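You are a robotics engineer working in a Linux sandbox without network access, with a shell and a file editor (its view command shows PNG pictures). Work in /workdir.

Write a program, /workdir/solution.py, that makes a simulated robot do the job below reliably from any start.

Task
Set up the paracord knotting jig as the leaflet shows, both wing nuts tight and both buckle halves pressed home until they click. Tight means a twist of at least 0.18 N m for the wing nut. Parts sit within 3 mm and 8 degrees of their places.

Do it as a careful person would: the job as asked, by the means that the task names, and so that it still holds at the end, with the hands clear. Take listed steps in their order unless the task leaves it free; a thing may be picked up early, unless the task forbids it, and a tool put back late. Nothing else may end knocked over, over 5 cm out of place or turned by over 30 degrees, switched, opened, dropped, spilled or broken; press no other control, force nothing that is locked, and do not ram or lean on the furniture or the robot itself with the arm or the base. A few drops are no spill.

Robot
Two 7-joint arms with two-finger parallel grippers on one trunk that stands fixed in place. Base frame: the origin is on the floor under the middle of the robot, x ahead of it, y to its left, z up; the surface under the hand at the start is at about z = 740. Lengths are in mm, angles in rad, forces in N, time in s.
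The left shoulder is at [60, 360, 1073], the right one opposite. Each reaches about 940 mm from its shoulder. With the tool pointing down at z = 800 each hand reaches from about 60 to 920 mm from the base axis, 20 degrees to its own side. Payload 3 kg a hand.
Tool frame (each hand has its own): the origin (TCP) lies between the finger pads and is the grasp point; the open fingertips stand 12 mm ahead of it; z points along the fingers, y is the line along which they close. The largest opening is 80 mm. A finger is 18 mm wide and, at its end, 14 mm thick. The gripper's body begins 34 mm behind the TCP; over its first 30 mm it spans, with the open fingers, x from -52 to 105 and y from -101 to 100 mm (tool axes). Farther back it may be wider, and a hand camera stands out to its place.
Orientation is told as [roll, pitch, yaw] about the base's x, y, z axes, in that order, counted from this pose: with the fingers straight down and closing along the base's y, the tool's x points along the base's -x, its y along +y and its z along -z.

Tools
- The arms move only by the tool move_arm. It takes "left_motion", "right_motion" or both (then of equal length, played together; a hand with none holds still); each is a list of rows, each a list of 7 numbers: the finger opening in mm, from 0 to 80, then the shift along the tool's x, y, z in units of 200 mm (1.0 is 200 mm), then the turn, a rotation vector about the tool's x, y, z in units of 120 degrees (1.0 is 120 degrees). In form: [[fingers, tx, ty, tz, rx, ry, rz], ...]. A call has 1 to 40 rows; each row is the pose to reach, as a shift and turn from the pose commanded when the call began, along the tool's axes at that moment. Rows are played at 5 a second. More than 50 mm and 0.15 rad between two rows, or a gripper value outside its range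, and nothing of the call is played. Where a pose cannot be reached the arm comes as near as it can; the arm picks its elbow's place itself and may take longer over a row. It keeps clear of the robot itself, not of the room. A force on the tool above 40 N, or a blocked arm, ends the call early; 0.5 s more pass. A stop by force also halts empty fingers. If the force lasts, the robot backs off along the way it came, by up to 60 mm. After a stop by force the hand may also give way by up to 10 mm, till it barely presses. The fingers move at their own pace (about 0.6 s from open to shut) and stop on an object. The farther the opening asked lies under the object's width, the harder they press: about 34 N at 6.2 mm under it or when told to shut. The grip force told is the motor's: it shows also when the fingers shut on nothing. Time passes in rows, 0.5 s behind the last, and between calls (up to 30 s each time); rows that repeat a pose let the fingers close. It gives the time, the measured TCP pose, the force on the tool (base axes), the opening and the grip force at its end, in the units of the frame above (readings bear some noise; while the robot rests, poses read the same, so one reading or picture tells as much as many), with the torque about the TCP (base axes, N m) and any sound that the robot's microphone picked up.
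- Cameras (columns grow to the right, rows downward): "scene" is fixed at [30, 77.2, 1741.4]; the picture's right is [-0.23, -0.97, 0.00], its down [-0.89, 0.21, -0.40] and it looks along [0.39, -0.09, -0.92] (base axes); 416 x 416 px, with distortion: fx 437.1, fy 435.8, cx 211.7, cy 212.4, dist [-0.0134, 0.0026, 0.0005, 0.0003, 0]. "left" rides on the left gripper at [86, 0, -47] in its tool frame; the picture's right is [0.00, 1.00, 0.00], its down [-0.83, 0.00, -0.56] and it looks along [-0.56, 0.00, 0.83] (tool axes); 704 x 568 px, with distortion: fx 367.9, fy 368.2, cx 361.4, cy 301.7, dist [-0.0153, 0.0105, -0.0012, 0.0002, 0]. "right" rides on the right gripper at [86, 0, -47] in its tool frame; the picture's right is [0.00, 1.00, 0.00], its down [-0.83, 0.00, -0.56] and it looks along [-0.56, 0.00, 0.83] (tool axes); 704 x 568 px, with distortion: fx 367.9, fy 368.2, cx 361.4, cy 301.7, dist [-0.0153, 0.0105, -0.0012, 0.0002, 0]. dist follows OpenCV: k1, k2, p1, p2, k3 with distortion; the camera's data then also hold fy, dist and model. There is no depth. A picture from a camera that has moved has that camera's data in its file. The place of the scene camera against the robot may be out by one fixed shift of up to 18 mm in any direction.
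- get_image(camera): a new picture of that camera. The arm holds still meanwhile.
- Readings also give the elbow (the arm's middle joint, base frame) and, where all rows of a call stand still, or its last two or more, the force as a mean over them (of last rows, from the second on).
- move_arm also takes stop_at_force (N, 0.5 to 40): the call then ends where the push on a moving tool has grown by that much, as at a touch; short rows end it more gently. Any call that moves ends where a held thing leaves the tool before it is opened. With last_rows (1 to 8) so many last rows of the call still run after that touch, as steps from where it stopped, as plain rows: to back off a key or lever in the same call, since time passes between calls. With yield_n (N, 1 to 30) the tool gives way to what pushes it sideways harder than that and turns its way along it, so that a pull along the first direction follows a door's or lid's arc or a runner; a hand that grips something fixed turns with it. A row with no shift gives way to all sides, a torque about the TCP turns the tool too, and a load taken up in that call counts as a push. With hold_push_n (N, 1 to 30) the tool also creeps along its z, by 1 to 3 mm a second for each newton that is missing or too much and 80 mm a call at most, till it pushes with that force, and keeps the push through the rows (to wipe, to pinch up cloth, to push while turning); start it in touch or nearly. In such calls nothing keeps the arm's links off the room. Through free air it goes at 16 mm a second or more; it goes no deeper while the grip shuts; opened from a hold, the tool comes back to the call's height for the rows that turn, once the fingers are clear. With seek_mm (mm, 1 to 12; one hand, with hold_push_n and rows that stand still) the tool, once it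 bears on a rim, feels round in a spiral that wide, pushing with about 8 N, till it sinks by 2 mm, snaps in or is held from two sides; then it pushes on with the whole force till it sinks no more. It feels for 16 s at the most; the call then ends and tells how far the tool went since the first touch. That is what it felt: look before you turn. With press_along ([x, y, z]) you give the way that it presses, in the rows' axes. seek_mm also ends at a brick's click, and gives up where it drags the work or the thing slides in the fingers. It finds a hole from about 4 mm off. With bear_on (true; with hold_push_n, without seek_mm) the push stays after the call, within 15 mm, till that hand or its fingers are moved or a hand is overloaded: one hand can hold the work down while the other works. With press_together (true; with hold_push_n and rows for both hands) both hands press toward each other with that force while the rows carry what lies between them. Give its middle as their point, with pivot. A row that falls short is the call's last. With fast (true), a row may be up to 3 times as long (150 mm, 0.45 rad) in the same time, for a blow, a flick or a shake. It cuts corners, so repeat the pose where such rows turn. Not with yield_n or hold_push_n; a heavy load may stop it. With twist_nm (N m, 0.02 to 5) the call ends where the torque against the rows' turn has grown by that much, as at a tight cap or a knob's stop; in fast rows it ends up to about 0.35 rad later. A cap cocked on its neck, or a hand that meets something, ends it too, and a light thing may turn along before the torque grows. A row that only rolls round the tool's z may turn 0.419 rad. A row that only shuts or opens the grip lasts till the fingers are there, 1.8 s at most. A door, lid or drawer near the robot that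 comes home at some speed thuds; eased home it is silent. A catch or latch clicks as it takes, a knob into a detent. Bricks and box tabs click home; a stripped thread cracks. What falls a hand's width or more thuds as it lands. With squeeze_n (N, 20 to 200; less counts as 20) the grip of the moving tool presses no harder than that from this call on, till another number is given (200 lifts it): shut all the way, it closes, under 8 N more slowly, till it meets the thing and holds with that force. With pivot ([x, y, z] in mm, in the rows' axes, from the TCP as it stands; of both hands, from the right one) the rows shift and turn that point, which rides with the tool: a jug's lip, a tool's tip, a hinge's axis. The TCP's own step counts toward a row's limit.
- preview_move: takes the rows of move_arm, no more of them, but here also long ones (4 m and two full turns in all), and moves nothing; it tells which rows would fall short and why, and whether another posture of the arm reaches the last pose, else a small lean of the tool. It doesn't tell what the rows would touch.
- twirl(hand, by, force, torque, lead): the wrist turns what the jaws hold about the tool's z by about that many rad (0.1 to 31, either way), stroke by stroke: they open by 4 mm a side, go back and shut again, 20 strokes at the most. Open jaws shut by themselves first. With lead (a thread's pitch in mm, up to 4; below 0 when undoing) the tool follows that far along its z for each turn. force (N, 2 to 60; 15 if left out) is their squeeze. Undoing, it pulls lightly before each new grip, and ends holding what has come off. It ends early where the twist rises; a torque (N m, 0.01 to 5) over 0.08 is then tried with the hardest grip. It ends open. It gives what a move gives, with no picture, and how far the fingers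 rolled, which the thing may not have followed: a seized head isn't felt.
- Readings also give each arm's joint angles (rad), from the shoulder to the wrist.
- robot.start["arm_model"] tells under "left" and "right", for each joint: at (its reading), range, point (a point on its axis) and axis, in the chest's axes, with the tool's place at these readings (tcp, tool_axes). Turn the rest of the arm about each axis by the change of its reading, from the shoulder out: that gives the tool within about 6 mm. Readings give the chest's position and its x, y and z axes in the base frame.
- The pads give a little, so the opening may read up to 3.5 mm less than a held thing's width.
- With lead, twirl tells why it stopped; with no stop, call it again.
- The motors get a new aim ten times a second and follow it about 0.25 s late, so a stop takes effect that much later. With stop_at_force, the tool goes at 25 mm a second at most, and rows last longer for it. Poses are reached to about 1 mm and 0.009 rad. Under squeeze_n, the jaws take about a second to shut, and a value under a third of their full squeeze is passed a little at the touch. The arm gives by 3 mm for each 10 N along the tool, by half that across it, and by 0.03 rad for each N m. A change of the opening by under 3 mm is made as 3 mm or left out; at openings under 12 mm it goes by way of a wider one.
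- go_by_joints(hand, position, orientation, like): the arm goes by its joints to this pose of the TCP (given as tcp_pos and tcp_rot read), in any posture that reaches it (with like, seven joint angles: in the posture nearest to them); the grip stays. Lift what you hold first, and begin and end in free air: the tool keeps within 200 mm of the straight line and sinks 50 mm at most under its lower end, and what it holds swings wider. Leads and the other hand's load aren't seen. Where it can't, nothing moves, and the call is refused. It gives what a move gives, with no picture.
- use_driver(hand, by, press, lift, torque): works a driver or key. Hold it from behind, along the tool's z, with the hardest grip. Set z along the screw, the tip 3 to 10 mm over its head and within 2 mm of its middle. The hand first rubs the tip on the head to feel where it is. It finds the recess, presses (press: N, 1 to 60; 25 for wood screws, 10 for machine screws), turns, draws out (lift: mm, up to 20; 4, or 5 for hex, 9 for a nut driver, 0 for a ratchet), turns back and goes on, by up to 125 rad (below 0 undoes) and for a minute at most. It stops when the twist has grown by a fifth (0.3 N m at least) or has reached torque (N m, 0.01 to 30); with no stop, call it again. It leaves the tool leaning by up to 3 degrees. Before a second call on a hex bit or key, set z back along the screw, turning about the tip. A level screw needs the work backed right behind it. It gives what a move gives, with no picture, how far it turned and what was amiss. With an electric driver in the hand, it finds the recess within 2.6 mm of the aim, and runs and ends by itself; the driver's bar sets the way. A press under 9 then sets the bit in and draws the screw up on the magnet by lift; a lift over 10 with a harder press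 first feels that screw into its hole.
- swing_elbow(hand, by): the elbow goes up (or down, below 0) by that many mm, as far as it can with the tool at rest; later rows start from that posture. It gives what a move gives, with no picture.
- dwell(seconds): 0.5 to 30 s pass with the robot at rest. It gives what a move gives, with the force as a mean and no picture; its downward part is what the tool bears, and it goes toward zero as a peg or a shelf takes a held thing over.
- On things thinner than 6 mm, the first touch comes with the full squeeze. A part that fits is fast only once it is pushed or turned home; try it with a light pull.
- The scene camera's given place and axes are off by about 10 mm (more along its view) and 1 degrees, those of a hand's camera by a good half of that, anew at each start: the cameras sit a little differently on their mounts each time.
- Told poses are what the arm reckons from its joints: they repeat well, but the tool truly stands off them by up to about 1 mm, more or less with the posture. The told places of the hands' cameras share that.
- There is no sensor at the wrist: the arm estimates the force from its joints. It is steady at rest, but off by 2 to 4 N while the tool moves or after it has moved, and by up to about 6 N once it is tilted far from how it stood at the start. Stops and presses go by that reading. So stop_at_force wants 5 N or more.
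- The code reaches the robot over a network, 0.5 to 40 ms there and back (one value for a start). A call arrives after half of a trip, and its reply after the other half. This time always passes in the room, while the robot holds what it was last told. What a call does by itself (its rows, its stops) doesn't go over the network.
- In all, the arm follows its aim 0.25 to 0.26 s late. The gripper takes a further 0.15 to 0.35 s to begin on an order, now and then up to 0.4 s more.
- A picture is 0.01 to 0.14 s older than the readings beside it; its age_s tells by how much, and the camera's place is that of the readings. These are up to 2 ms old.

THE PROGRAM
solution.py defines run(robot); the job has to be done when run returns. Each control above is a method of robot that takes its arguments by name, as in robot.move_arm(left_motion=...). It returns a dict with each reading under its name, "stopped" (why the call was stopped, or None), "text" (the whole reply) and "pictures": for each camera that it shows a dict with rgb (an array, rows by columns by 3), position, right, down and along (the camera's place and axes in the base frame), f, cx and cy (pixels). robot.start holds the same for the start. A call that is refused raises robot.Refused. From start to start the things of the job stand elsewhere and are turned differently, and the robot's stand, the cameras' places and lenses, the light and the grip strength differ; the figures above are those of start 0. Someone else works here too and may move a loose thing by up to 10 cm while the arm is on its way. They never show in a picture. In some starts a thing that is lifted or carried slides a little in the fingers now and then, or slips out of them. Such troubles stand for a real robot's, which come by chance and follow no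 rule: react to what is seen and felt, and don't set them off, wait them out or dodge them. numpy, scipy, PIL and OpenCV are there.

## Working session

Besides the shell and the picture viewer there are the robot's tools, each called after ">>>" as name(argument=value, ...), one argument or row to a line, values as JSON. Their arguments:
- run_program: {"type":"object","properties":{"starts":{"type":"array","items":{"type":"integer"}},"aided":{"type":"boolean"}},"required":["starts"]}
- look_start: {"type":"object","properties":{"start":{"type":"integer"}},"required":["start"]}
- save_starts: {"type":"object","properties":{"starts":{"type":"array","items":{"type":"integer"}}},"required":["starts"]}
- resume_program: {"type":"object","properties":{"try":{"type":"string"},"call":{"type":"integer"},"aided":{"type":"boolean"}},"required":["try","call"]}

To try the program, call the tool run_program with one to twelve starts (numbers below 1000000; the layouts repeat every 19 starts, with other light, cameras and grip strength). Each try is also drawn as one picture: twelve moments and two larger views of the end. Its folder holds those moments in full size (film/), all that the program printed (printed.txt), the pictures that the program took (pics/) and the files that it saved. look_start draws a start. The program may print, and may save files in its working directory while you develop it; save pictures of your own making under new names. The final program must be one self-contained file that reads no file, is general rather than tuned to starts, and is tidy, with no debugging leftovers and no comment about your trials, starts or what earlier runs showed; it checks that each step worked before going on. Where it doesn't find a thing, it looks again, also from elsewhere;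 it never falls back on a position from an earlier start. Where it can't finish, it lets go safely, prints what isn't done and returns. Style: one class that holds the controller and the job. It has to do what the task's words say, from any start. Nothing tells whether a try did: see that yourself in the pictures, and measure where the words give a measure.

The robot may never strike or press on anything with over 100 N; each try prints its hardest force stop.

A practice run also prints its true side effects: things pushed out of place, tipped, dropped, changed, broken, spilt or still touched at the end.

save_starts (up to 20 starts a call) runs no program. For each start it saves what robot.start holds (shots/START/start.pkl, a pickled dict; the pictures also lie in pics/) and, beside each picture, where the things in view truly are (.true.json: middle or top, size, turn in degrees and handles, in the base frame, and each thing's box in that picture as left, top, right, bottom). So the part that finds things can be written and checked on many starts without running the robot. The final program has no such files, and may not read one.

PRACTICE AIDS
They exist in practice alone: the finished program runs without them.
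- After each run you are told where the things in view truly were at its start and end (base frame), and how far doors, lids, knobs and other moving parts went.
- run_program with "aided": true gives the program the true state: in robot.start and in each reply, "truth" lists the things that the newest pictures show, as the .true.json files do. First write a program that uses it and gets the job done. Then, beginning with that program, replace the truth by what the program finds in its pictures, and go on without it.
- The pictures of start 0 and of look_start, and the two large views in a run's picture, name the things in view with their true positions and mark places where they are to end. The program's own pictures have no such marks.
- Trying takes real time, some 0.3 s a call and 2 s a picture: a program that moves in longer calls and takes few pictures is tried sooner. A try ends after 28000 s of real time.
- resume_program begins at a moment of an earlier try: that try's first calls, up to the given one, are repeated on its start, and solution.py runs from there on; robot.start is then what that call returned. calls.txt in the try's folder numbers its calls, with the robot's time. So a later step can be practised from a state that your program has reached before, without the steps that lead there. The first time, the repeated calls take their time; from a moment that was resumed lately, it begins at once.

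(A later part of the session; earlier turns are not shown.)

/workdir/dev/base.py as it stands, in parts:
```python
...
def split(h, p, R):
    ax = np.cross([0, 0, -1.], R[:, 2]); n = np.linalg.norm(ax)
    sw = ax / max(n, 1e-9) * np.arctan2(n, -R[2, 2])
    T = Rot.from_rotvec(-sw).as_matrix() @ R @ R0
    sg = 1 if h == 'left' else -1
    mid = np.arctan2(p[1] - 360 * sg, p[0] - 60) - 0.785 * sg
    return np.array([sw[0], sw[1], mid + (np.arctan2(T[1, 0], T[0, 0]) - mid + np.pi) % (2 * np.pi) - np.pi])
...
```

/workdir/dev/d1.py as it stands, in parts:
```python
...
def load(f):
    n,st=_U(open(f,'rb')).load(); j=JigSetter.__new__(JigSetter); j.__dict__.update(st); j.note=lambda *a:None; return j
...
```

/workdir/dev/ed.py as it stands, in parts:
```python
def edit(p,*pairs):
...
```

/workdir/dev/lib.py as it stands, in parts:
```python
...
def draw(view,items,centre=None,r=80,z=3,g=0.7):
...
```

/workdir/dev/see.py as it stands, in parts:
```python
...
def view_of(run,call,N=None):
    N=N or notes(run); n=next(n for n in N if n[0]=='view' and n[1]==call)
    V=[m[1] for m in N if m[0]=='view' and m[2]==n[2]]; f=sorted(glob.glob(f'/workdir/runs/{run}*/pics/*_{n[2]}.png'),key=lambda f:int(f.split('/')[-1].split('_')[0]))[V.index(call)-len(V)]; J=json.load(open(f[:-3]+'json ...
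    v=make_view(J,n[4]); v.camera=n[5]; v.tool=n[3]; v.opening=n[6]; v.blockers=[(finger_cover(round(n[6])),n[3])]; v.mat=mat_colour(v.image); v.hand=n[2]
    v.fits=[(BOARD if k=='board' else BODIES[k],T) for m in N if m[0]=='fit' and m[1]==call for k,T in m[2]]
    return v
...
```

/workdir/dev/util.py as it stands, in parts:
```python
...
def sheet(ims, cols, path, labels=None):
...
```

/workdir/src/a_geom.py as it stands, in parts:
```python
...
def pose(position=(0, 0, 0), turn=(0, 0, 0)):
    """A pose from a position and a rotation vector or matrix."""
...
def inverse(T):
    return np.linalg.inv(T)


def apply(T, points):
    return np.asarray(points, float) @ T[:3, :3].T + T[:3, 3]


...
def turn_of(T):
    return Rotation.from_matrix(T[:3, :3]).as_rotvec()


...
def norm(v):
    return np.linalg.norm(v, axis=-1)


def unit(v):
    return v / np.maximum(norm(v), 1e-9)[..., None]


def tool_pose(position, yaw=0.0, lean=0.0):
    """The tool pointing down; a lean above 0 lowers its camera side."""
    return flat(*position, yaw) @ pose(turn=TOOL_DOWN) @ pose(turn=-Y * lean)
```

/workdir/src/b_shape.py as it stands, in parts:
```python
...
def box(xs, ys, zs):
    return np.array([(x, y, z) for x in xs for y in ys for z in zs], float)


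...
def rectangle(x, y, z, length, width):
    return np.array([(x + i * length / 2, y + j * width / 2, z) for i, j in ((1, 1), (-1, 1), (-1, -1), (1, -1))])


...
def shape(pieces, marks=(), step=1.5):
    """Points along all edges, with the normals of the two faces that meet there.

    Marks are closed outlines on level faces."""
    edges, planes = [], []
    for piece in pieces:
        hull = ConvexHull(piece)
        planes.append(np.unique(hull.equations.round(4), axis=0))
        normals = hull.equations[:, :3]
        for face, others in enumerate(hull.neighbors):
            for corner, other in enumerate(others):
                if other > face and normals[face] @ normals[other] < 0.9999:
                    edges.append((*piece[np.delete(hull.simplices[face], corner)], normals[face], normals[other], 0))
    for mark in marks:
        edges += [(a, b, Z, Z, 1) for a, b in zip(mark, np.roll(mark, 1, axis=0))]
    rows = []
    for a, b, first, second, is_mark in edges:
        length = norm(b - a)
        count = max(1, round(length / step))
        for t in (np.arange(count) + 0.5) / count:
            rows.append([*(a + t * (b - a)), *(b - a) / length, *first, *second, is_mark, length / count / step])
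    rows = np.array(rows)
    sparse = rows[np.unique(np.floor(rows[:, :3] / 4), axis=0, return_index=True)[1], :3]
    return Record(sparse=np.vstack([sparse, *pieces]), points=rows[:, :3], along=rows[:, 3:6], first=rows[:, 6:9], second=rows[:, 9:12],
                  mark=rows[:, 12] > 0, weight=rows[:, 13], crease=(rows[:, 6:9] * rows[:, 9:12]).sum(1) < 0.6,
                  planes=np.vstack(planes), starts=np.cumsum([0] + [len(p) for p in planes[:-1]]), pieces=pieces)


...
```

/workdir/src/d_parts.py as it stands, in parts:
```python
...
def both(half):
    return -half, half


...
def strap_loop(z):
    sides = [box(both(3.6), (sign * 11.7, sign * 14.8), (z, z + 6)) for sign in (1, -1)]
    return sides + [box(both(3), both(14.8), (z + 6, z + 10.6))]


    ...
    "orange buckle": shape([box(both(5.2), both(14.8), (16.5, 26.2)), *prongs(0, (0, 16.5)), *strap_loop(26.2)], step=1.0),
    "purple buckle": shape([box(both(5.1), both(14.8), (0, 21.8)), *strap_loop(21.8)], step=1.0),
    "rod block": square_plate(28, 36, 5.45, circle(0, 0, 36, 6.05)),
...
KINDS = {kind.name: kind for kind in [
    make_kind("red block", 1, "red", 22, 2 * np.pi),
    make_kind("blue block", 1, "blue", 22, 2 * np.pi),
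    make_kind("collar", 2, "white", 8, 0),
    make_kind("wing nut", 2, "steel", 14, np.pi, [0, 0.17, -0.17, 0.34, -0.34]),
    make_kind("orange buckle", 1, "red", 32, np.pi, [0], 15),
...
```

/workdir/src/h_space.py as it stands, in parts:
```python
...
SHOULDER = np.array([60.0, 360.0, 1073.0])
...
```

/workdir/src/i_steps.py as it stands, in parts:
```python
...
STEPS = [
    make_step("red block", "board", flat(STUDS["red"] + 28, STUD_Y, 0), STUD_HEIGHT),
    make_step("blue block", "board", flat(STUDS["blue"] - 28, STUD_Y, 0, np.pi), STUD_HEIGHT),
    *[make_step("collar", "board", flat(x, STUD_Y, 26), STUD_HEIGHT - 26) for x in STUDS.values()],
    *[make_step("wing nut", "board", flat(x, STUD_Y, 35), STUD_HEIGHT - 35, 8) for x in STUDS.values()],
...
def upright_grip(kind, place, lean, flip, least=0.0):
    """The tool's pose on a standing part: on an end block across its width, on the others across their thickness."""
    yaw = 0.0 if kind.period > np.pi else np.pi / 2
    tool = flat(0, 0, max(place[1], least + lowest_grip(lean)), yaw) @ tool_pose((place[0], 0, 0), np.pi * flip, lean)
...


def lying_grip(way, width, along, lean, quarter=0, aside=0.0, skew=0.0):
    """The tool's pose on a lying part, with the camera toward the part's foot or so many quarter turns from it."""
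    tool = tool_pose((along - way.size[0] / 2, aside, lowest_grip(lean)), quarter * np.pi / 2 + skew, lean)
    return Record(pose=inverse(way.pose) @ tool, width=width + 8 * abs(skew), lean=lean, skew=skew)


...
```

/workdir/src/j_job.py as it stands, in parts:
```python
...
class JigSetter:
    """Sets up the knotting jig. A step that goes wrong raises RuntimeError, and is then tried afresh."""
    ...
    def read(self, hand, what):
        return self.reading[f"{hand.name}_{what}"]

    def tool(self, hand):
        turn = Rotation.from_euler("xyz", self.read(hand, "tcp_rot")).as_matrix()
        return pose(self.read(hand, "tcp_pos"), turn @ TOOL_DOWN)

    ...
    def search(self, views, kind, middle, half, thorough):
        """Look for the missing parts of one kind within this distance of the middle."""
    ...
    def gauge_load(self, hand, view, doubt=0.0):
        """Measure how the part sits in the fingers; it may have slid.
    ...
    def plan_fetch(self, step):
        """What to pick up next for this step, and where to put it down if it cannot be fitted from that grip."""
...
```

```bash
cd /workdir && cat src/h_space.py src/i_steps.py; cat dev/harness.py dev/x6.py dev/build.py dev/d1.py dev/see.py dev/p1.py dev/lg.sh dev/ed.py
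```

```text
# ---------------------------------------------------------------- room to move

SHOULDER = np.array([60.0, 360.0, 1073.0])
ROLL_RANGE, ARM_FOLDED, ARM_STRAIGHT = 2.75, 210.0, 708.0


@cache
def hand_shape(opening):
    """The hand in the tool frame. The finger ends are cut short, since they have to come near the ground."""
    pieces = [np.vstack([box(both(22), both(102), [-34]), box(both(33), both(103), (-50, -105))]),
              box((-53, -30), both(22), (-46, -100)),
              np.vstack([box([30], both(25), (-44, -100)), box([106], both(25), (-57, -100))]),
              lathe([(-100, 55), (-300, 60)])[::2]]
    for sign in (1, -1):
        y = lambda outer: (sign * opening / 2, sign * (opening / 2 + outer))
        pieces += [box(both(9), y(14), (-6, 8)), np.vstack([box(both(9), y(15), [-6]), box(both(12), y(34), [-34])])]
    return shape(pieces, step=7)


def distance(body, T, points):
    """How far the nearest of the points lies outside the body."""
    over = apply(inverse(T), points) @ body.planes[:, :3].T + body.planes[:, 3]
    return np.maximum.reduceat(over, body.starts, axis=1).min(initial=999.0)


def gaps(body, T, obstacles):
    """The body's gap to each obstacle (body, pose) that is near."""
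    mine, result = apply(T, body.sparse), [99.0]
    for other, U in obstacles:
        theirs = apply(U, other.sparse)
        near_them = ((mine > theirs.min(0) - 25) & (mine < theirs.max(0) + 25)).all(1)
        near_me = ((theirs > mine.min(0) - 25) & (theirs < mine.max(0) + 25)).all(1)
        if near_them.any() or near_me.any():
            result.append(min(distance(other, U, mine[near_them]), distance(body, T, theirs[near_me])))
    return np.array(result)


def nearby(obstacles, T):
    """The obstacles that a hand at this place might touch."""
    return [(body, U) for body, U in obstacles if distance(body, U, T[:3, 3] + Z * [[0], [80]]) < 170]


def attitude(side, T):
    """The tool's swing off the vertical (two angles), its yaw, and its roll off the middle of the last joint."""
    axis = np.cross(-Z, T[:3, 2])
    swing = unit(axis) * np.arctan2(norm(axis), -T[2, 2])
    middle = np.arctan2(T[1, 3] - side * SHOULDER[1], T[0, 3] - SHOULDER[0]) - side * np.pi / 4
    roll = wrap(yaw_of(pose(turn=-swing) @ T @ pose(turn=TOOL_DOWN)) - middle)
    return np.array([swing[0], swing[1], middle + roll]), roll


def between(side, start, end, shift, turn):
    """Poses from start to end at most this far apart, turning the way that the last joint can go."""
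    first, last = attitude(side, start)[0], attitude(side, end)[0]
    way = end[:3, 3] - start[:3, 3]
    count = int(np.ceil(max(norm(way) / shift, norm(last - first) / turn, 1)))
    poses = []
    for t in np.arange(1, count + 1) / count:
        angles = first + t * (last - first)
        poses.append(pose(start[:3, 3] + t * way, [*angles[:2], 0]) @ tool_pose((0, 0, 0), angles[2]))
    return poses


def stretch(side, T):
    """The distance from the shoulder to the wrist."""
    flange = T[:3, 3] - 207 * T[:3, 2] - SHOULDER * (1, side, 1)
    return norm(flange - 88 * unit(flange - (flange @ T[:3, 2]) * T[:3, 2]))


def off_shoulder(side, T, least):
    """The pose, moved outward till the wrist is that far from the shoulder."""
    while stretch(side, T) < least:
        T = moved(T, 2 * unit((T[:3, 3] - SHOULDER * (1, side, 1)) * (1, 1, 0)))
    return T


def strain(side, T):
    """How awkward the pose is for the arm on this side; infinite where it is out of reach."""
    length, roll, across = stretch(side, T), abs(attitude(side, T)[1]), max(0, -side * T[1, 3])
    if not ARM_FOLDED < length < ARM_STRAIGHT or roll > ROLL_RANGE or across > 340:
        return np.inf
    return 1.5 * np.exp((length - ARM_STRAIGHT) / 25) + 1.5 * np.exp((ARM_FOLDED - length) / 12) \
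        + 0.6 * (roll / ROLL_RANGE) ** 4 + 4 * np.exp((roll - ROLL_RANGE) / 0.08) \
        + 0.1 * abs(wrap(yaw_of(T) - np.pi)) + across / 500 + (across / 300) ** 4


def turns(period):
    """The turns about its axis after which a part looks the same."""
    return np.array([flat(0, 0, 0, yaw) for yaw in np.arange(0, 2 * np.pi - 0.01, period or np.pi / 12)])


# ---------------------------------------------------------------- the leaflet's steps, and how each part is held

def make_step(name, base, place, entry, rest=3.0):
    """The part goes to this place on its base. It meets the base entry mm higher, and slides in freely to rest mm."""
    return Record(kind=KINDS[name], base=base, place=place, entry=entry, rest=rest)


ROD_FOOT, PITCH, TIGHT = 16.0, 1.0, 0.3
STEPS = [
    make_step("red block", "board", flat(STUDS["red"] + 28, STUD_Y, 0), STUD_HEIGHT),
    make_step("blue block", "board", flat(STUDS["blue"] - 28, STUD_Y, 0, np.pi), STUD_HEIGHT),
    *[make_step("collar", "board", flat(x, STUD_Y, 26), STUD_HEIGHT - 26) for x in STUDS.values()],
    *[make_step("wing nut", "board", flat(x, STUD_Y, 35), STUD_HEIGHT - 35, 8) for x in STUDS.values()],
    make_step("orange buckle", "red block", flat(MATE_X, 0, 30.5), 15.3, 10),
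    make_step("purple buckle", "blue block", flat(MATE_X, 0, 30), 17.7, 13),
    make_step("rod block", "board", flat(POCKET_X, 0, -14), 14),
    make_step("ball", "rod block", flat(0, 0, 34.7), 2),
    *[make_step("rod", "rod block", flat(x, y, ROD_FOOT), 36 - ROD_FOOT) for x, y in ROD_PLACES],
    make_step("spacer", "rod block", flat(0, 0, ROD_FOOT + 82.7), 12),
    *[make_step("peg", "board", flat(x, HOLE_Y, -14.6), 14) for x in PEG_HOLES[::-1]],
    make_step("fid", "board", flat(FID_HOLE, HOLE_Y, -15), 15),
]

UPRIGHT_GRIPS = {  # width, then the TCP's places (along the pads, height): those for fitting, and more for carrying
    "red block": (40, [(-24, 22)], [(x, z) for x in (-35, -12, 5, 20, 34) for z in (22, 30)]),
    "collar": (22, [(0, 13)], []),
    "wing nut": (15.5, [(0, 14.5)], []),
    "orange buckle": (10.5, [(0, 31.5)], []),
    "purple buckle": (10.5, [(0, 24)], []),
    "rod block": (56, [(0, 29), (0, 38)], [(18, 34), (-18, 34)]),
    "ball": (28.5, [(0, 17.5), (0, 22)], []),
    "rod": (10, [(0, 76), (0, 84)], []),
    "spacer": (50, [(0, 13)], [(16, 13), (-16, 13)]),
    "peg": (13.7, [(0, 27), (0, 36)], []),
    "fid": (5.8, [(0, 56), (0, 64)], []),
}
UPRIGHT_GRIPS["blue block"] = UPRIGHT_GRIPS["red block"]
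CROSSWISE_GRIPS = {  # on lying parts: width, and the TCP's place along the part; the first is the one to stand it up from
    "wing nut": [(35.4, 20), (35.4, 14), (35.4, 24)],
    "orange buckle": [(30, 17), (30, 25), (30, 34)],
    "purple buckle": [(30, 1.5), (30, 9), (30, 17), (30, 29)],
    "rod": [(10, 42), (10, 20), (10, 66)],
    "peg": [(7.7, 4), (13.7, 24), (13.7, 36)],
    "fid": [(5.8, 24), (5.8, 40), (5.8, 56)],
}
LENGTHWISE_GRIPS = {  # width, and the TCP's places across the part
    "wing nut": (12.6, [0]), "orange buckle": (36.8, [0, 8, -8]), "purple buckle": (32.4, [0, 10, -10]), "peg": (40.7, [0]),
}
LEANS = (0.0, 0.18, -0.18, 0.35, -0.35, 0.52, -0.52, -0.7)
FINGER_ROOMS, WING_ROOM, HOVER = (10.0, 20.0, 5.0), 32.0, 70.0


def lowest_grip(lean):
    """The TCP's height when the finger ends are just clear of the ground."""
    return 1.2 + 12.4 * np.cos(lean) + 9 * abs(np.sin(lean))


def upright_grip(kind, place, lean, flip, least=0.0):
    """The tool's pose on a standing part: on an end block across its width, on the others across their thickness."""
    yaw = 0.0 if kind.period > np.pi else np.pi / 2
    tool = flat(0, 0, max(place[1], least + lowest_grip(lean)), yaw) @ tool_pose((place[0], 0, 0), np.pi * flip, lean)
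    return Record(pose=tool, width=UPRIGHT_GRIPS[kind.name][0], place=place, lean=lean, flip=flip, skew=0.0)


def lying_grip(way, width, along, lean, quarter=0, aside=0.0, skew=0.0):
    """The tool's pose on a lying part, with the camera toward the part's foot or so many quarter turns from it."""
    tool = tool_pose((along - way.size[0] / 2, aside, lowest_grip(lean)), quarter * np.pi / 2 + skew, lean)
    return Record(pose=inverse(way.pose) @ tool, width=width + 8 * abs(skew), lean=lean, skew=skew)


def fitting_grips(kind, places, least=0.0):
    flips = range(1 + (kind.period > np.pi))
    return [upright_grip(kind, place, lean, flip, least) for lean in LEANS for place in places for flip in flips]


def carrying_grips(kind, way):
    """All grips on a part that rests this way."""
    if way.upright:
        return fitting_grips(kind, UPRIGHT_GRIPS[kind.name][1] + UPRIGHT_GRIPS[kind.name][2], way.seat)
    length, asides = LENGTHWISE_GRIPS.get(kind.name, (0, []))
    crosswise = [] if way.rolled else CROSSWISE_GRIPS[kind.name]
    skews = (0, 0.25, -0.25) if "buckle" in kind.name else (0,)
    return [lying_grip(way, *grip, lean, q, 0, skew) for skew in skews for grip in crosswise for lean in LEANS for q in (0, 2)] \
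        + [lying_grip(way, length, length / 2, lean, q, aside) for aside in asides for lean in LEANS for q in (1, 3)]


def giving_grips(kind):
    """The grips on a lying part that leave its head to the other hand."""
    leans = {"orange buckle": (0.3, 0.42, 0.2), "purple buckle": (0.0,)}.get(kind.name, (0.0, 0.18))
    return [lying_grip(kind.lying, *CROSSWISE_GRIPS[kind.name][0], lean) for lean in leans]


def tipping_grips(way):
    """The grips on a lying nut, each with the tilt that is left when the hand has leant over as far as it can."""
    return [(lying_grip(way, *CROSSWISE_GRIPS["wing nut"][0], lean, 2 * (lean > 0)),
             np.pi / 2 - abs(lean) - (0.88 if lean > 0 else 0.62)) for lean in (0.18, 0.35, 0.5, -0.44, -0.6, -0.78)]

# ================================================================ dev harness
import pickle, io, base64, time, traceback
np.set_printoptions(precision=2, suppress=True, linewidth=200)
_IDS = {id(k): ('k', n) for n, k in KINDS.items()}
_IDS.update({id(w): ('w', n, i) for n, k in KINDS.items() for i, w in enumerate(k.rests)})
_IDS.update({id(s): ('s', i) for i, s in enumerate(STEPS)})
class _P(pickle.Pickler):
    def persistent_id(s, o): return _IDS.get(id(o))
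class _U(pickle.Unpickler):
    def persistent_load(s, p): return KINDS[p[1]] if p[0] == 'k' else STEPS[p[1]] if p[0] == 's' else KINDS[p[1]].rests[p[2]]
class Proxy:
    def __init__(s, r, n=0): s.r, s.n, s.start, s.Refused, s.truth, s.t, s.stops = r, n, r.start, r.Refused, None, 0, ''
    def __getattr__(s, name):
        def f(**kw):
            s.n += 1; out = getattr(s.r, name)(**kw); s.t = out.get('time_s', s.t)
            txt = out.get('text', '')
            extra = [l for l in txt.split('\n') if l and 'joints allow' not in l and not l.startswith(('time_s', 'left_', 'right_', 'chest')) and name != 'get_image' and l != s.stops and not l.startswith('hardest press')]
            s.stops = next((l for l in txt.split('\n') if l.startswith('stops so far')), s.stops)
            if extra and 'FORCE' not in ''.join(extra).replace('the force on the tool changed by as much as was asked','FORCE'): print(f'   [{s.n} {name}]', ' / '.join(extra).replace('the force on the tool changed by as much as was asked','FORCE').split('; the commanded')[0][:260])
            if out.get('truth') is not None: s.truth = out['truth']
            return out
        return f
KNOWN = ('text', 'stopped', 'time_s', 'pictures', 'truth')
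class Dev(JigSetter):
    def __init__(s, robot):
        s.notes = []
        if CFG.get('resume'):
            n, st = _U(io.BytesIO(base64.b64decode(CFG['resume']))).load(); s.__dict__.update(st); s.robot = Proxy(robot, n)
        else: super().__init__(Proxy(robot))
    def checkpoint(s):
        b = io.BytesIO(); _P(b).dump((s.robot.n, {k: v for k, v in s.__dict__.items() if k not in ('robot', 'notes', 'last_shows')}))
        open(f'ck{s.robot.n}.pkl', 'wb').write(b.getvalue()); s.save()
    def save(s):
        with open('notes.pkl', 'wb') as f: _P(f).dump(s.notes)
    def look(s, hand, opening=None):
        v = super().look(hand, opening); v.call = s.robot.n; v.hand = hand.name
        s.notes.append(('view', v.call, hand.name, v.tool, v.told, v.camera, v.opening, s.robot.truth)); return v
    def say(s, *a): print(f'{s.robot.n:4d} {s.robot.t:6.1f}', *a, flush=True)
    def note(s, tag, *a):
        if tag in ('load', 'base', 'check', 'board'):
            if tag == 'load' or a[0] < 0.5 or norm(a[1][:3, 3]) > (2.5 if tag == 'board' else 0.7): s.say(tag, round(a[0], 2), a[1][:3, 3], np.degrees(turn_of(a[1])).round(1), *[round(x, 1) for x in a[2:] if isinstance(x, float)])
        elif tag == 'shows':
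            s.notes.append(('shows', a[4].call, *a[:4])); s.last_shows = a
        elif tag == 'confirm':
            if a[0] < 0.5 or norm(a[1]) > 3 or not a[2]: s.say(tag, round(a[0], 2), a[1], a[2])
        elif tag == 'plan':
            p = a[0]
            if p.cost < np.inf: s.say('plan', p.part.kind.name, p.part.pose[:3, 3].round(), p.hand.name, 'cost %.2f lean %.2f' % (p.cost, p.grip.lean), 'yaw %.2f' % attitude(p.hand.side, p.part.pose @ p.turn @ p.grip.pose)[0][2])
            else: s.say('no plan')
        else: s.say(tag, *[np.round(x, 2) if isinstance(x, (float, np.ndarray, np.floating)) else x for x in a])
    def gauge_base(s, view, step):
        T = super().gauge_base(view, step); hand = s.hands[view.hand == 'right']
        s.notes.append(('fit', view.call, [(hand.held.kind.name, view.tool @ hand.held.pose)] if hand.held else [])); s.notes[-1][2].append((step.base, T)); return T
    def do_step(s, step):
        s.checkpoint(); s.say('==', [t is step for t in STEPS].index(True), step.kind.name); super().do_step(step)
        a = s.last_shows; s.last_shows = None; s.say('shows', round(a[1], 2), round(a[2], 2), a[3][:3, 3].round(1), np.degrees(turn_of(a[3])).round(1))
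    def take_stock(j, views, thorough=False):
        super().take_stock(views, thorough); j.say('stock', j.scene.board[:2, 3].round(), len(j.scene.racks), ' '.join(f'{p.kind.name[:3]}{p.score*100:.0f}' for p in j.loose), 'MISSING', [k.name for k in KINDS.values() if j.missing(k)])
    def recover(s, n):
        s.checkpoint(); super().recover(n)
    def state(s, hand, tag=''):
        s.say(tag, hand.name, s.tool(hand)[:3, 3], 'F', s.read(hand, 'contact_force'), 'T', s.read(hand, 'wrist_torque'), 'w', s.read(hand, 'gripper_width'), s.read(hand, 'gripper_force'))
def run(robot):
    job = Dev(robot)
    import contextlib, sys
    with open('log.txt', 'w') as f, contextlib.redirect_stdout(f):
        try: experiment(job)
        except Exception: print('CRASH', traceback.format_exc()[-700:])
    job.save()
    L = open('log.txt').read().splitlines()
    print('\n'.join(L if CFG.get('verbose') else [l[:170] for l in L if l.startswith(('Trying', 'CRASH')) or 'stops so far' in l or 'leant' in l or 'thud' in l][:8] + [f'{job.robot.n} calls {job.robot.t} s, fitted {len(job.fitted)}']))
def experiment(j):
    if CFG.get('resume'): j.get_bearings=lambda:None
    if CFG.get('recover'): j.recover(CFG['recover'])
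    j.run()
"""build.py <experiment file|final> [checkpoint.pkl] [key=value ...]"""
import sys,glob,base64,re
src=''.join(open(f).read() for f in sorted(glob.glob('/workdir/src/[a-z]_*.py')))
if sys.argv[1]=='final':
    src=''.join(l for l in src.splitlines(True) if not l.strip().startswith('self.note(')).rstrip()+'\n'
else:
    cfg={}
    for a in sys.argv[2:]:
        if a.endswith('.pkl'): cfg['resume']=base64.b64encode(open(a,'rb').read()).decode()
        else: k,v=a.split('=',1); cfg[k]=eval(v)
    src+=f'\nCFG={cfg!r}\n'+open('/workdir/dev/harness.py').read()+open(sys.argv[1]).read()
compile(src,'solution.py','exec'); open('/workdir/solution.py','w').write(src); print(len(src.splitlines()),'lines')
exec(open('/workdir/dev/see.py').read().rsplit("\nif __name__",1)[0])
def load(f):
    n,st=_U(open(f,'rb')).load(); j=JigSetter.__new__(JigSetter); j.__dict__.update(st); j.note=lambda *a:None; return j
def nm(b): return next((k for k,v in {**BODIES,'BOARD':BOARD,'RACK':RACK,'STAND':STAND,**dict(zip(('BENCH','WALL','TRAY','LEAF2'),SURROUNDINGS))}.items() if v is b),'hand')
"""see.py run call[:x,y,r] ... : pictures of a run (turned upright), with the fitted outlines"""
exec(open('/workdir/dev/lib.py').read()); CFG={}
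exec(open('/workdir/dev/harness.py').read())
def notes(run): return _U(open(glob.glob(f'/workdir/runs/{run}*/notes.pkl')[0],'rb')).load()
def view_of(run,call,N=None):
    N=N or notes(run); n=next(n for n in N if n[0]=='view' and n[1]==call)
    V=[m[1] for m in N if m[0]=='view' and m[2]==n[2]]; f=sorted(glob.glob(f'/workdir/runs/{run}*/pics/*_{n[2]}.png'),key=lambda f:int(f.split('/')[-1].split('_')[0]))[V.index(call)-len(V)]; J=json.load(open(f[:-3]+'json')); J['rgb']=cv2.imread(f)[:,:,::-1]
    v=make_view(J,n[4]); v.camera=n[5]; v.tool=n[3]; v.opening=n[6]; v.blockers=[(finger_cover(round(n[6])),n[3])]; v.mat=mat_colour(v.image); v.hand=n[2]
    v.fits=[(BOARD if k=='board' else BODIES[k],T) for m in N if m[0]=='fit' and m[1]==call for k,T in m[2]]
    return v
if __name__=='__main__':
    run=sys.argv[1]; N=notes(run); ims=[]
    for a in sys.argv[2:]:
        c,*z=a.split(':'); raw=c.endswith('r'); v=view_of(run,int(c.rstrip('r')),N); it=[] if raw else v.fits
        if z:
            d,r=map(float,z[0].split(',')); im=draw(v,it,apply(v.tool,(0,0,d)),r=r,z=250/r)
        else: im=draw(v,it,None,z=1)
        cv2.putText(im,a,(3,14),0,0.5,(255,255,0)); ims.append(im)
    sheet(ims,min(len(ims),4 if ims[0].shape[1]<600 else 3),'/workdir/dev/v/a.png')
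"""offline planner test"""
exec(open('/workdir/dev/lib.py').read())
def job(i):
    sc,ch=pickle.load(open(f'dev/v/F{i}.pkl','rb'))
    j=JigSetter.__new__(JigSetter); j.scene=sc; j.fitted=[]; j.mishaps=[]
    j.note=lambda *a:None; j.hands=[Record(name=n,side=s,held=None,opening=80,aim=tool_pose((320,s*500,1050))) for n,s in (('left',1),('right',-1))]
    j.loose=[Record(kind=KINDS[n],pose=T,way=KINDS[n].rests[w]) for n,s,T,w in ch]; return j
if __name__=='__main__':
  for i in map(int,sys.argv[1:]):
    j=job(i); t0=time.time(); out=[]
    for st in STEPS:
        o=st.kind.name[:3]+':'
        for _ in range(4):
            try: p=j.plan_fetch(st)
            except RuntimeError as e: o+='FAIL '+str(e); j.loose=[q for q in j.loose if q is not next(r for r in j.loose if r.kind is st.kind)]; p=None; break
            o+=f"{p.hand.name[0]}{'n'*int(p.opening-p.grip.width<6)}{'' if p.grip.lean==0 else '%+.0f'%(p.grip.lean*100)}"+('(%.0f)'%p.cost if p.cost>8 else '')
            j.loose=[q for q in j.loose if q is not p.part]
            if p.fitting is None: j.loose.append(p.put.part); o+='>' if p.tilt else '>>'; o+='B'*bool(p.put.part.pose[2,3]>755)
            else: break
        j.fitted.append(Record(kind=st.kind,pose=j.goal(st)@(p.fitting.turn if p and p.fitting else np.eye(4)))); out.append(o)
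    print(i,' '.join(out),round(time.time()-t0),flush=True)
#!/bin/bash
# lg.sh run from to : compact log
awk -v a=${2:-0} -v b=${3:-99999} '{n=$1; gsub(/\[/,"",n); if (n ~ /^[0-9]+$/) cur=n+0; if (cur>=a && cur<=b) print}' runs/$1/log.txt | grep -v "torque grew\|twist False" | sed 's/stopped in row/row/; s/; the commanded.*//; s/the force on the tool changed by as much as was asked/FORCE/; s/it sank and bears again, or is held from two sides/sank/; s/tool went since the first touch/went/; s/  */ /g; s/\[ /[/g' | cut -c1-${4:-150}
def edit(p,*pairs):
    p='/workdir/src/'+p+'.py' if '/' not in p else p
    s=open(p).read()
    for a,b in pairs:
        if isinstance(a,tuple): a=s[s.index(a[0]):s.index(a[1],s.index(a[0]))] if a[1] else s[s.index(a[0]):]
        assert s.count(a)==1,(s.count(a),a)
        s=s.replace(a,b)
    open(p,'w').write(s)
```

```bash
cd /workdir && grep -n "reach" runs/030_start0/log.txt | head -8 | cut -c1-330; dev/lg.sh 030_start0 150 330 170 | head -70
```

```text
40:   [212 move_arm] left hand out of reach, approached as far as the arm can: row 14 (row 14: joint 5 at its end (1 is at the shoulder); short by 3.0 mm and 0.052 rad)
41:   [213 move_arm] left hand out of reach, approached as far as the arm can: row 1 (row 1: joint 5 at its end (1 is at the shoulder); short by 7.0 mm and 0.0 rad)
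48:   [263 move_arm] left hand out of reach, approached as far as the arm can: row 4 (row 4: joint 6 at its end (1 is at the shoulder); short by 10.0 mm and 0.0 rad)
49:   [264 move_arm] left hand out of reach, approached as far as the arm can: row 1 (row 1: joint 6 at its end (1 is at the shoulder); short by 7.0 mm and 0.0 rad)
50:   [265 move_arm] left hand out of reach, approached as far as the arm can: row 1 (row 1: joint 6 at its end (1 is at the shoulder); short by 6.0 mm and 0.017 rad)
51:   [266 move_arm] left hand out of reach, approached as far as the arm can: row 2 (row 2: joint 6 at its end (1 is at the shoulder); short by 5.0 mm and 0.017 rad)
57:   [298 move_arm] left hand out of reach, approached as far as the arm can: row 4 (row 4: joint 6 at its end (1 is at the shoulder); short by 10.0 mm and 0.017 rad)
58:   [299 move_arm] left hand out of reach, approached as far as the arm can: row 1 (row 1: joint 6 at its end (1 is at the shoulder); short by 8.0 mm and 0.017 rad)
 159 293.3 stock [561. -24.] 2 rod75 spa50 bal57 col64 col64 ora67 pur58 peg71 peg68 peg62 peg46 rod70 rod69 rod61 rod61 win78 win57 MISSING ['fid']
 159 293.3 == 2 collar
 159 293.3 plan collar [444. 65. 740.] left cost 6.23 lean 0.00 yaw -1.83
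 172 344.1 load 0.72 [-0.42 -0.02 0.41] [0. 0.2 0. ] 0.6
 174 348.1 lower 2.84 [-0.06 0.2 -2.84]
 178 351.2 shows 0.94 1.0 [-0.2 0.2 0.1] [0. -0.1 -0. ]
 178 351.2 == 3 collar
 178 351.2 plan collar [441. 92. 740.] right cost 3.25 lean 0.00 yaw 0.79
 192 375.3 load 0.79 [-0.65 -0.12 0.53] [0. 0.2 -0. ] 0.8
 192 375.3 base 0.64 [0.12 0.78 -0.47] [0. 0. -0.1]
 195 379.4 lower 17.0 [0.28 0.22 -17. ]
 [196 move_arm] the right went: [-0.6, -3.9, 0.0] / row 3 (right hand): sank
 196 387.6 feel 0.5 [1.08 -3.58 -0.5 ]
 200 390.7 board 0.75 [3.23 0.12 0. ] [0. 0. 0.1]
 200 390.7 shows 0.92 1.0 [0.3 -0.4 0.2] [0.1 0. 0. ]
 200 390.7 == 4 wing nut
 200 390.7 plan wing nut [366. -26. 748.] left cost 6.47 lean 0.18 yaw -2.17
 205 402.2 confirm 0.51 [-0.74 0.49] False
 [212 move_arm] left hand out of reach, approached as far as the arm can: row 14 (row 14: joint 5 at its end (1 is at the shoulder); short by 3.0 mm and 0.052 rad)
 [213 move_arm] left hand out of reach, approached as far as the arm can: row 1 (row 1: joint 5 at its end (1 is at the shoulder); short by 7.0 mm and 0.0 rad)
Trying again: the left hand did not get there: None
 242 465.0 stock [561. -27.] 2 rod83 spa65 bal48 ora62 pur70 peg75 peg65 peg62 peg47 fid57 rod74 rod68 rod66 rod65 win64 win51 MISSING []
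 242 465.0 == 4 wing nut
 242 465.0 plan wing nut [393. 72. 748.] right cost 3.46 lean 0.00 yaw 0.54
 257 520.1 plan wing nut [399. 78. 748.] left cost 3.76 lean 0.50 yaw -0.52
 262 530.5 confirm 0.56 [0.04 0.43] False
 [263 move_arm] left hand out of reach, approached as far as the arm can: row 4 (row 4: joint 6 at its end (1 is at the shoulder); short by 10.0 mm and 0.0 rad)
 [264 move_arm] left hand out of reach, approached as far as the arm can: row 1 (row 1: joint 6 at its end (1 is at the shoulder); short by 7.0 mm and 0.0 rad)
 [265 move_arm] left hand out of reach, approached as far as the arm can: row 1 (row 1: joint 6 at its end (1 is at the shoulder); short by 6.0 mm and 0.017 rad)
 [266 move_arm] left hand out of reach, approached as far as the arm can: row 2 (row 2: joint 6 at its end (1 is at the shoulder); short by 5.0 mm and 0.017 rad)
 267 535.5 width 26.7 35.4 [381.9 86.8 787.8]
Trying again: the wing nut does not sit in the left hand
 292 572.9 stock [561. -27.] 2 rod79 spa56 bal56 ora66 pur58 peg76 peg72 peg57 peg45 fid38 rod70 rod67 rod61 rod57 win56 win55 MISSING []
 292 572.9 == 4 wing nut
 292 572.9 plan wing nut [399. 78. 748.] left cost 3.85 lean 0.50 yaw -0.56
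 [298 move_arm] left hand out of reach, approached as far as the arm can: row 4 (row 4: joint 6 at its end (1 is at the shoulder); short by 10.0 mm and 0.017 rad)
 [299 move_arm] left hand out of reach, approached as far as the arm can: row 1 (row 1: joint 6 at its end (1 is at the shoulder); short by 8.0 mm and 0.017 rad)
 [300 move_arm] left hand out of reach, approached as far as the arm can: row 1 (row 1: joint 6 at its end (1 is at the shoulder); short by 6.0 mm and 0.017 rad)
 [301 move_arm] left hand out of reach, approached as far as the arm can: row 2 (row 2: joint 6 at its end (1 is at the shoulder); short by 5.0 mm and 0.017 rad)
 302 616.0 width 26.7 35.4 [383.4 87. 788.3]
Trying again: the wing nut does not sit in the left hand
 327 650.4 stock [560. -26.] 2 rod80 spa75 bal46 ora56 pur46 peg74 peg74 peg66 peg66 fid83 rod81 rod73 rod71 rod71 win67 win51 MISSING []
 327 650.4 == 4 wing nut
 327 650.4 plan wing nut [399. 79. 748.] left cost 3.82 lean 0.50 yaw -0.53
```

```bash
cd /workdir && for d in runs/029_start? runs/030_start?; do echo $d; grep -h " load \|== \|width" $d/log.txt | awk '/==/{k=$4" "$5" "$6; next} {print k, $0}' | sed 's/  */ /g; s/\[ /[/g' | python3 -c "
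import sys,re
for l in sys.stdin:
    m=re.search(r'load (\S+) \[(.*?)\] \[(.*?)\] (\S+)',l)
    if not m: print('  ',l.strip()[:90]); continue
    s=[float(x) for x in m[2].split()]; r=[float(x) for x in m[3].split()]
    if max(map(abs,s))>1.6 or abs(r[1])>1.5 or float(m[1])<.45: print('  ',l.strip()[:110])
"; done; ls runs | tail -30 | tr '\n' ' '
```

```text
runs/029_start1
   4 wing nut 141 317.2 load 0.5 [1.71 -0.06 -1.6 ] [-0. 0.1 -1.4] -2.3
   5 wing nut 305 708.3 load 0.47 [1.69 0.19 -1.79] [-0. 0. -0.6] -2.4
   6 orange buckle 400 934.8 load 0.54 [0.52 -0.16 -1.45] [-0. -1.6 -0. ] -1.5
   7 purple buckle 447 1018.5 load 0.68 [-1.09 0.03 2.2 ] [-0.1 14.4 0. ] 2.5
   7 purple buckle 457 1041.8 load 0.39 [3. 0.22 -2.05] [-0.1 0.6 -0. ] -3.6
runs/029_start2
   4 wing nut 156 291.9 load 0.49 [1.86 0.07 -1.67] [0. 0.1 0.8] -2.5
   5 wing nut 246 511.1 load 0.54 [2.18 -0.18 -2.04] [-0. 0.1 -0.9] -3.0
runs/029_start3
   4 wing nut 146 281.8 load 0.42 [0.71 0.14 -1.46] [-0. 0.2 0.1] -1.4
   5 wing nut 260 535.8 load 0.5 [1.82 -0.05 -1.85] [0. -0.1 0. ] -2.5
   7 purple buckle 401 853.8 load 0.73 [-2.85 0.04 4.01] [-0.1 20.7 0.1] 5.0
runs/030_start0
   0 red block 57 111.6 load 0.56 [-0.28 -0.14 0.42] [-0.2 -1.7 -0.2] 0.5
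   2 collar 96 172.2 width 13.1 22 [331.9 56.4 753.8]
   4 wing nut 267 535.5 width 26.7 35.4 [381.9 86.8 787.8]
   4 wing nut 302 616.0 width 26.7 35.4 [383.4 87. 788.3]
   4 wing nut 337 692.8 width 26.7 35.4 [382.9 87.3 789.1]
   4 wing nut 372 774.8 width 26.7 35.4 [383.4 87. 790.6]
runs/030_start1
   4 wing nut 190 338.3 load 0.5 [1.71 0.03 -1.73] [0. -0.2 -0.3] -2.4
   5 wing nut 333 643.5 load 0.48 [1.62 0.26 -1.39] [0. -0. -0.7] -2.1
   7 purple buckle 525 1057.4 load 0.7 [-12.72 -0. -5.57] [-0. 22.7 0. ] 4.4
   7 purple buckle 538 1079.0 load 0.29 [-0.01 0.51 0.66] [-0.2 -0. 0.1] 0.3
   7 purple buckle 583 1162.8 load 0.44 [3.73 -0.35 -3.88] [0.1 -3.1 -0.1] -4.2
runs/030_start2
runs/030_start3
   4 wing nut 175 316.5 load 0.44 [1.1 0.19 -1.7 ] [-0. -0.2 0.6] -1.9
   5 wing nut 312 615.5 load 0.49 [1.73 0.1 -1.9 ] [-0. -0.3 -0.7] -2.5
   6 orange buckle 418 861.5 load 0.57 [0.29 0.01 -1.98] [-0. 0.2 0.2] -1.8
   7 purple buckle 452 917.1 load 0.74 [-12.35 -0.03 -5.38] [0.1 21.7 -0. ] 4.1
   7 purple buckle 464 938.4 load 0.28 [-0.12 0.27 0.03] [-0.1 0. -0. ] 0.1
009_start15 009_start16 009_start17 009_start18 010_start1 011_start0 012_start0 013_start0 014_start0 015_start0 016_start0 017_start1 018_start1 019_start1 020_start1 021_start1 022_start1 023_start1 024_start1 025_start1 026_start1 027_start1 028_start1 029_start1 029_start2 029_start3 030_start0 030_start1 030_start2 030_start3 
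```

```bash
cd /workdir && export OMP_NUM_THREADS=1 OPENBLAS_NUM_THREADS=1 && python dev/see.py 030_start1 525r:0,35 538r:10,35 && cp dev/v/a.png dev/v/b.png && python dev/see.py 030_start3 452r:0,35 464r:10,35 && python -c "
import cv2,numpy as np
a,b=cv2.imread('dev/v/a.png'),cv2.imread('dev/v/b.png'); print(a.shape); cv2.imwrite('dev/v/a.png',cv2.resize(np.hstack([b,a]),None,fx=.8,fy=.8))"
```

```text
(500, 1000, 3)
```

View /workdir/dev/v/a.png

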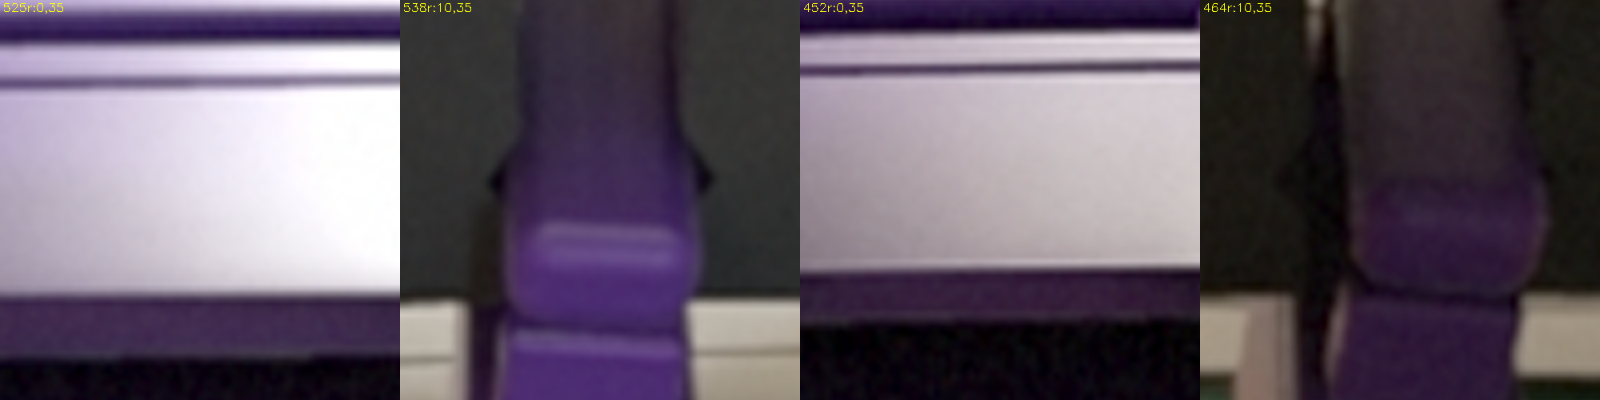

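```bash
cd /workdir && export OMP_NUM_THREADS=1 OPENBLAS_NUM_THREADS=1 && python dev/see.py 030_start1 525r:0,120 538r:10,120 583r:10,120 && cp dev/v/a.png dev/v/b.png && python dev/see.py 029_start3 401r:0,120 && python -c "
import cv2,numpy as np
a,b=cv2.imread('dev/v/a.png'),cv2.imread('dev/v/b.png'); print(a.shape); cv2.imwrite('dev/v/a.png',cv2.resize(np.hstack([b,a]),None,fx=.8,fy=.8))"
```

```text
(500, 500, 3)
```

View /workdir/dev/v/a.png

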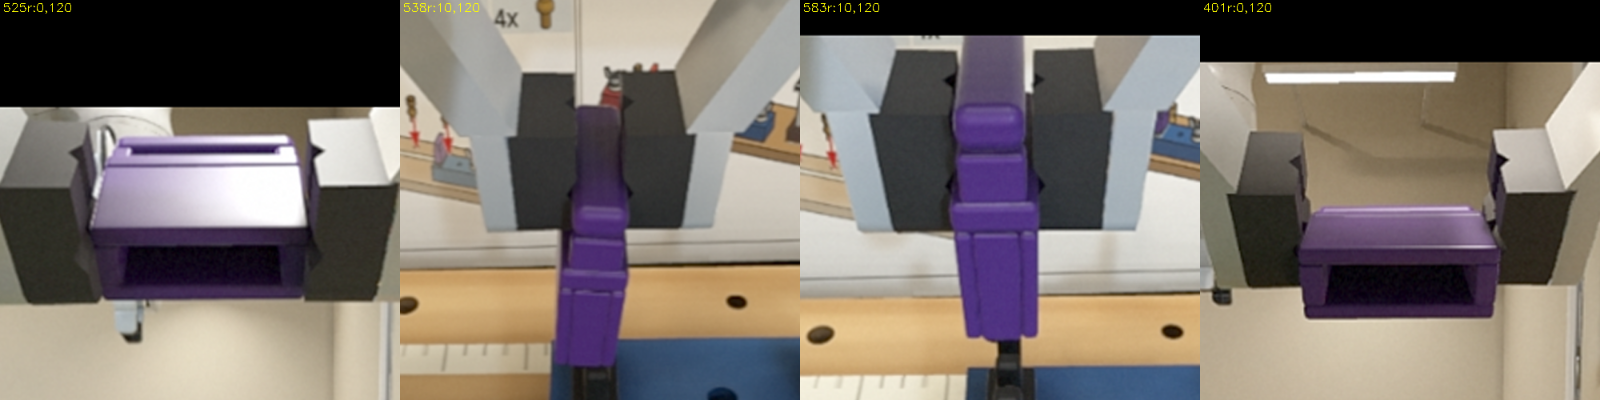

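```bash
cd /workdir && export OMP_NUM_THREADS=1 OPENBLAS_NUM_THREADS=1 && cat > /tmp/e.py <<'E'
exec(open('dev/ed.py').read())
edit('b_shape',('Marks are closed outlines on level faces.','Marks are closed outlines on faces, anticlockwise as seen from outside.'),
("        edges += [(a, b, Z, Z, 1) for a, b in zip(mark, np.roll(mark, 1, axis=0))]",
"        out = unit(np.cross(mark[1] - mark[0], mark[2] - mark[1]))\n        edges += [(a, b, out, out, 1) for a, b in zip(mark, np.roll(mark, 1, axis=0))]"))
edit('d_parts',("[box(both(3), both(14.8), (z + 6, z + 10.6))]","[box(both(3.4), both(14.8), (z + 6, z + 10.6))]"),
("""shape([box(both(5.1), both(14.8), (0, 21.8)), *strap_loop(21.8)], step=1.0),""",
"""shape([box(both(5.1), both(14.8), zs) for zs in ((0, 18.3), (18.3, 21.8))] + strap_loop(21.8),
                           [rectangle(0, 0, 0, 6.6, 23.2)[::-1]], 1.0),"""))
E
python /tmp/e.py && cat > dev/t10.py <<'E'
exec(open('/workdir/dev/d1.py').read())
k=KINDS['purple buckle']; ims=[]
for run,call,grip in (('030_start1',525,lying_grip(k.lying,30,1.5,0)),('030_start3',452,lying_grip(k.lying,30,1.5,0)),('029_start3',401,lying_grip(k.lying,30,9,0.3)),('029_start1',447,lying_grip(k.lying,30,9,0.3)),('030_start1',583,upright_grip(k,(0,24),0,0)),('029_start1',457,upright_grip(k,(0,24),0,0))):
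    v=view_of(run,call); j=JigSetter.__new__(JigSetter); j.note=lambda t,s,D,d:print(run,call,round(s,2),D[:3,3].round(1),np.degrees(turn_of(D)).round(1),round(d,1))
    h=Record(held=Record(kind=k,way=k.lying,pose=inverse(grip.pose))); j.gauge_load(h,v); v.blockers=v.blockers[:1]
    ims.append(draw(v,[(k.body,v.tool@h.held.pose)],apply(v.tool,(0,0,5)),r=110,z=1.5))
sheet(ims,6,'/workdir/dev/v/a.png')
E
python dev/t10.py; head -5 runs/030_start1/calls.txt | cut -c1-200
```

```text
030_start1 525 0.66 [0.2 0.2 0.2] [ 0.1 -0.7 -0.1] -0.1
030_start3 452 0.72 [ 0.2  0.  -0.1] [ 0.1 -0.5 -0. ] -0.3
029_start3 401 0.63 [ 1.1  0.  -1.2] [-0.1 -0.   0. ] -1.6
029_start1 447 0.53 [-2.8 -0.   4.1] [-0.  20.5 -0. ] 5.1
030_start1 583 0.55 [ 2.6 -0.3 -2. ] [ 0.1  0.  -0. ] -3.2
029_start1 457 0.5 [ 2.3  0.2 -2. ] [-0.1  0.5 -0. ] -3.0
1 1.7 s move_arm
2 2.6 s move_arm
3 2.6 s get_image
4 6.0 s move_arm
5 6.9 s move_arm
```

View /workdir/dev/v/a.png

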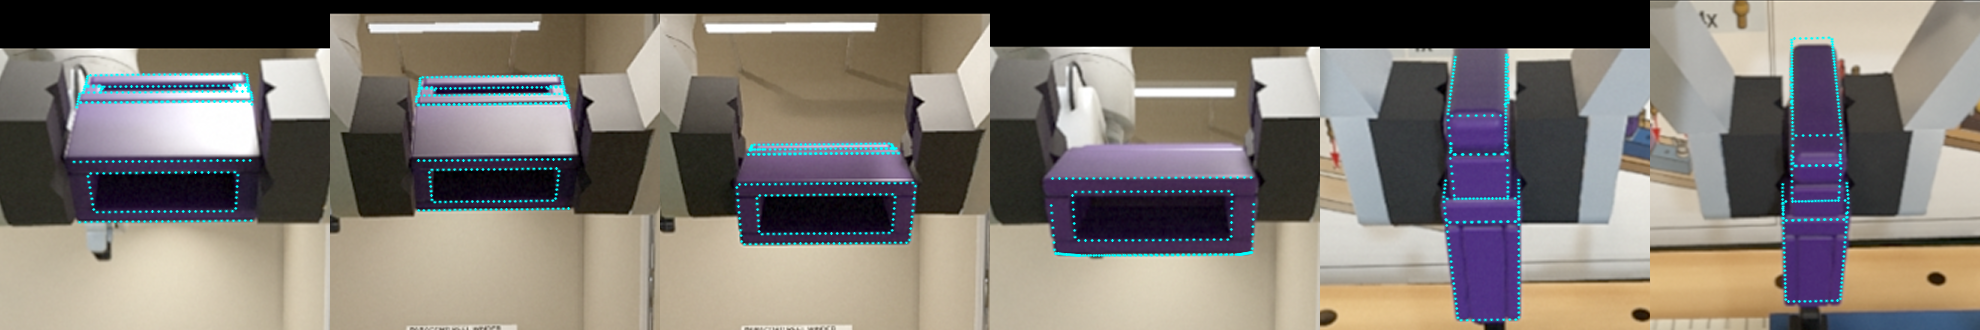

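```bash
cd /workdir && export OMP_NUM_THREADS=1 OPENBLAS_NUM_THREADS=1 && cat > dev/t11.py <<'E'
exec(open('/workdir/dev/d1.py').read())
def posture(side,T):
    flange = T[:3, 3] - 207 * T[:3, 2] - SHOULDER * (1, side, 1)
    wrist = flange - 88 * unit(flange - (flange @ T[:3, 2]) * T[:3, 2]); L=norm(wrist)
    n=unit(np.cross(T[:3,2],flange)); 
    return L, np.arccos(wrist@T[:3,2]/L)-np.arccos(np.clip((392.8**2+L*L-326.6**2)/(2*392.8*L),-1,1))-0.2116, np.arcsin(n[2])
print('start',posture(1,tool_pose((633.6,261.2,1025.6))),0.991)
print('start',posture(-1,tool_pose((604,-215.7,1071.3))),1.084)
for z in (825,785,755): print('nut',np.round(posture(1,tool_pose((382,87,z),-0.52,0.5)),2))
j=load('runs/030_start0/ck200.pkl'); p=j.plan_fetch(STEPS[4]); print(p.part.pose[:3,3],p.grip.lean)
print('stop', np.round(posture(-1,tool_pose((364,-159,772),3.66,0.0)),2))
E
python dev/t11.py; dev/lg.sh 030_start0 200 214 200; dev/lg.sh 030_start1 395 430 200; grep -n "^20[5-9] \|^21[0-3] " runs/030_start0/calls.txt
```

```text
start (np.float64(519.1862237200413), np.float64(0.9917691343881723), np.float64(-0.0)) 0.991
start (np.float64(517.2963264291333), np.float64(1.0842690263599493), np.float64(0.0)) 1.084
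nut [269.37  -0.5   -0.14]
nut [287.54  -0.61  -0.15]
nut [303.88  -0.69  -0.16]
[365.81 -25.98 747.71] 0.18
stop [291.99   0.08   0.  ]
 200 390.7 board 0.75 [3.23 0.12 0. ] [0. 0. 0.1]
 200 390.7 shows 0.92 1.0 [0.3 -0.4 0.2] [0.1 0. 0. ]
 200 390.7 == 4 wing nut
 200 390.7 plan wing nut [366. -26. 748.] left cost 6.47 lean 0.18 yaw -2.17
 205 402.2 confirm 0.51 [-0.74 0.49] False
 [212 move_arm] left hand out of reach, approached as far as the arm can: row 14 (row 14: joint 5 at its end (1 is at the shoulder); short by 3.0 mm and 0.052 rad)
 [213 move_arm] left hand out of reach, approached as far as the arm can: row 1 (row 1: joint 5 at its end (1 is at the shoulder); short by 7.0 mm and 0.0 rad)
Trying again: the left hand did not get there: None
 407 833.7 twist True 0.6
 408 834.9 strokes 12 True
 411 836.9 shows 0.29 0.86 [0.2 0.6 0.3] [0.1 0. 1. ]
 411 836.9 == 6 orange buckle
 411 836.9 plan orange buckle [483. -117. 745.] right cost 1.77 lean 0.00 yaw 1.05
 [423 move_arm] stops so far: 1, the hardest at 40 N / row 4 (right hand): the force on the tool passed its limit at 40 N (the readings are from after the stop)
Trying again: the right hand did not get there: row 4 (right hand): the force on the tool passed its limit at 40 N (the readings are from after the stop)
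205:205 402.2 s get_image
206:206 404.2 s move_arm
207:207 405.3 s move_arm
208:208 407.1 s move_arm
209:209 408.1 s move_arm
210:210 409.3 s move_arm
211:211 410.2 s move_arm
212:212 416.0 s move_arm
213:213 416.7 s move_arm
```

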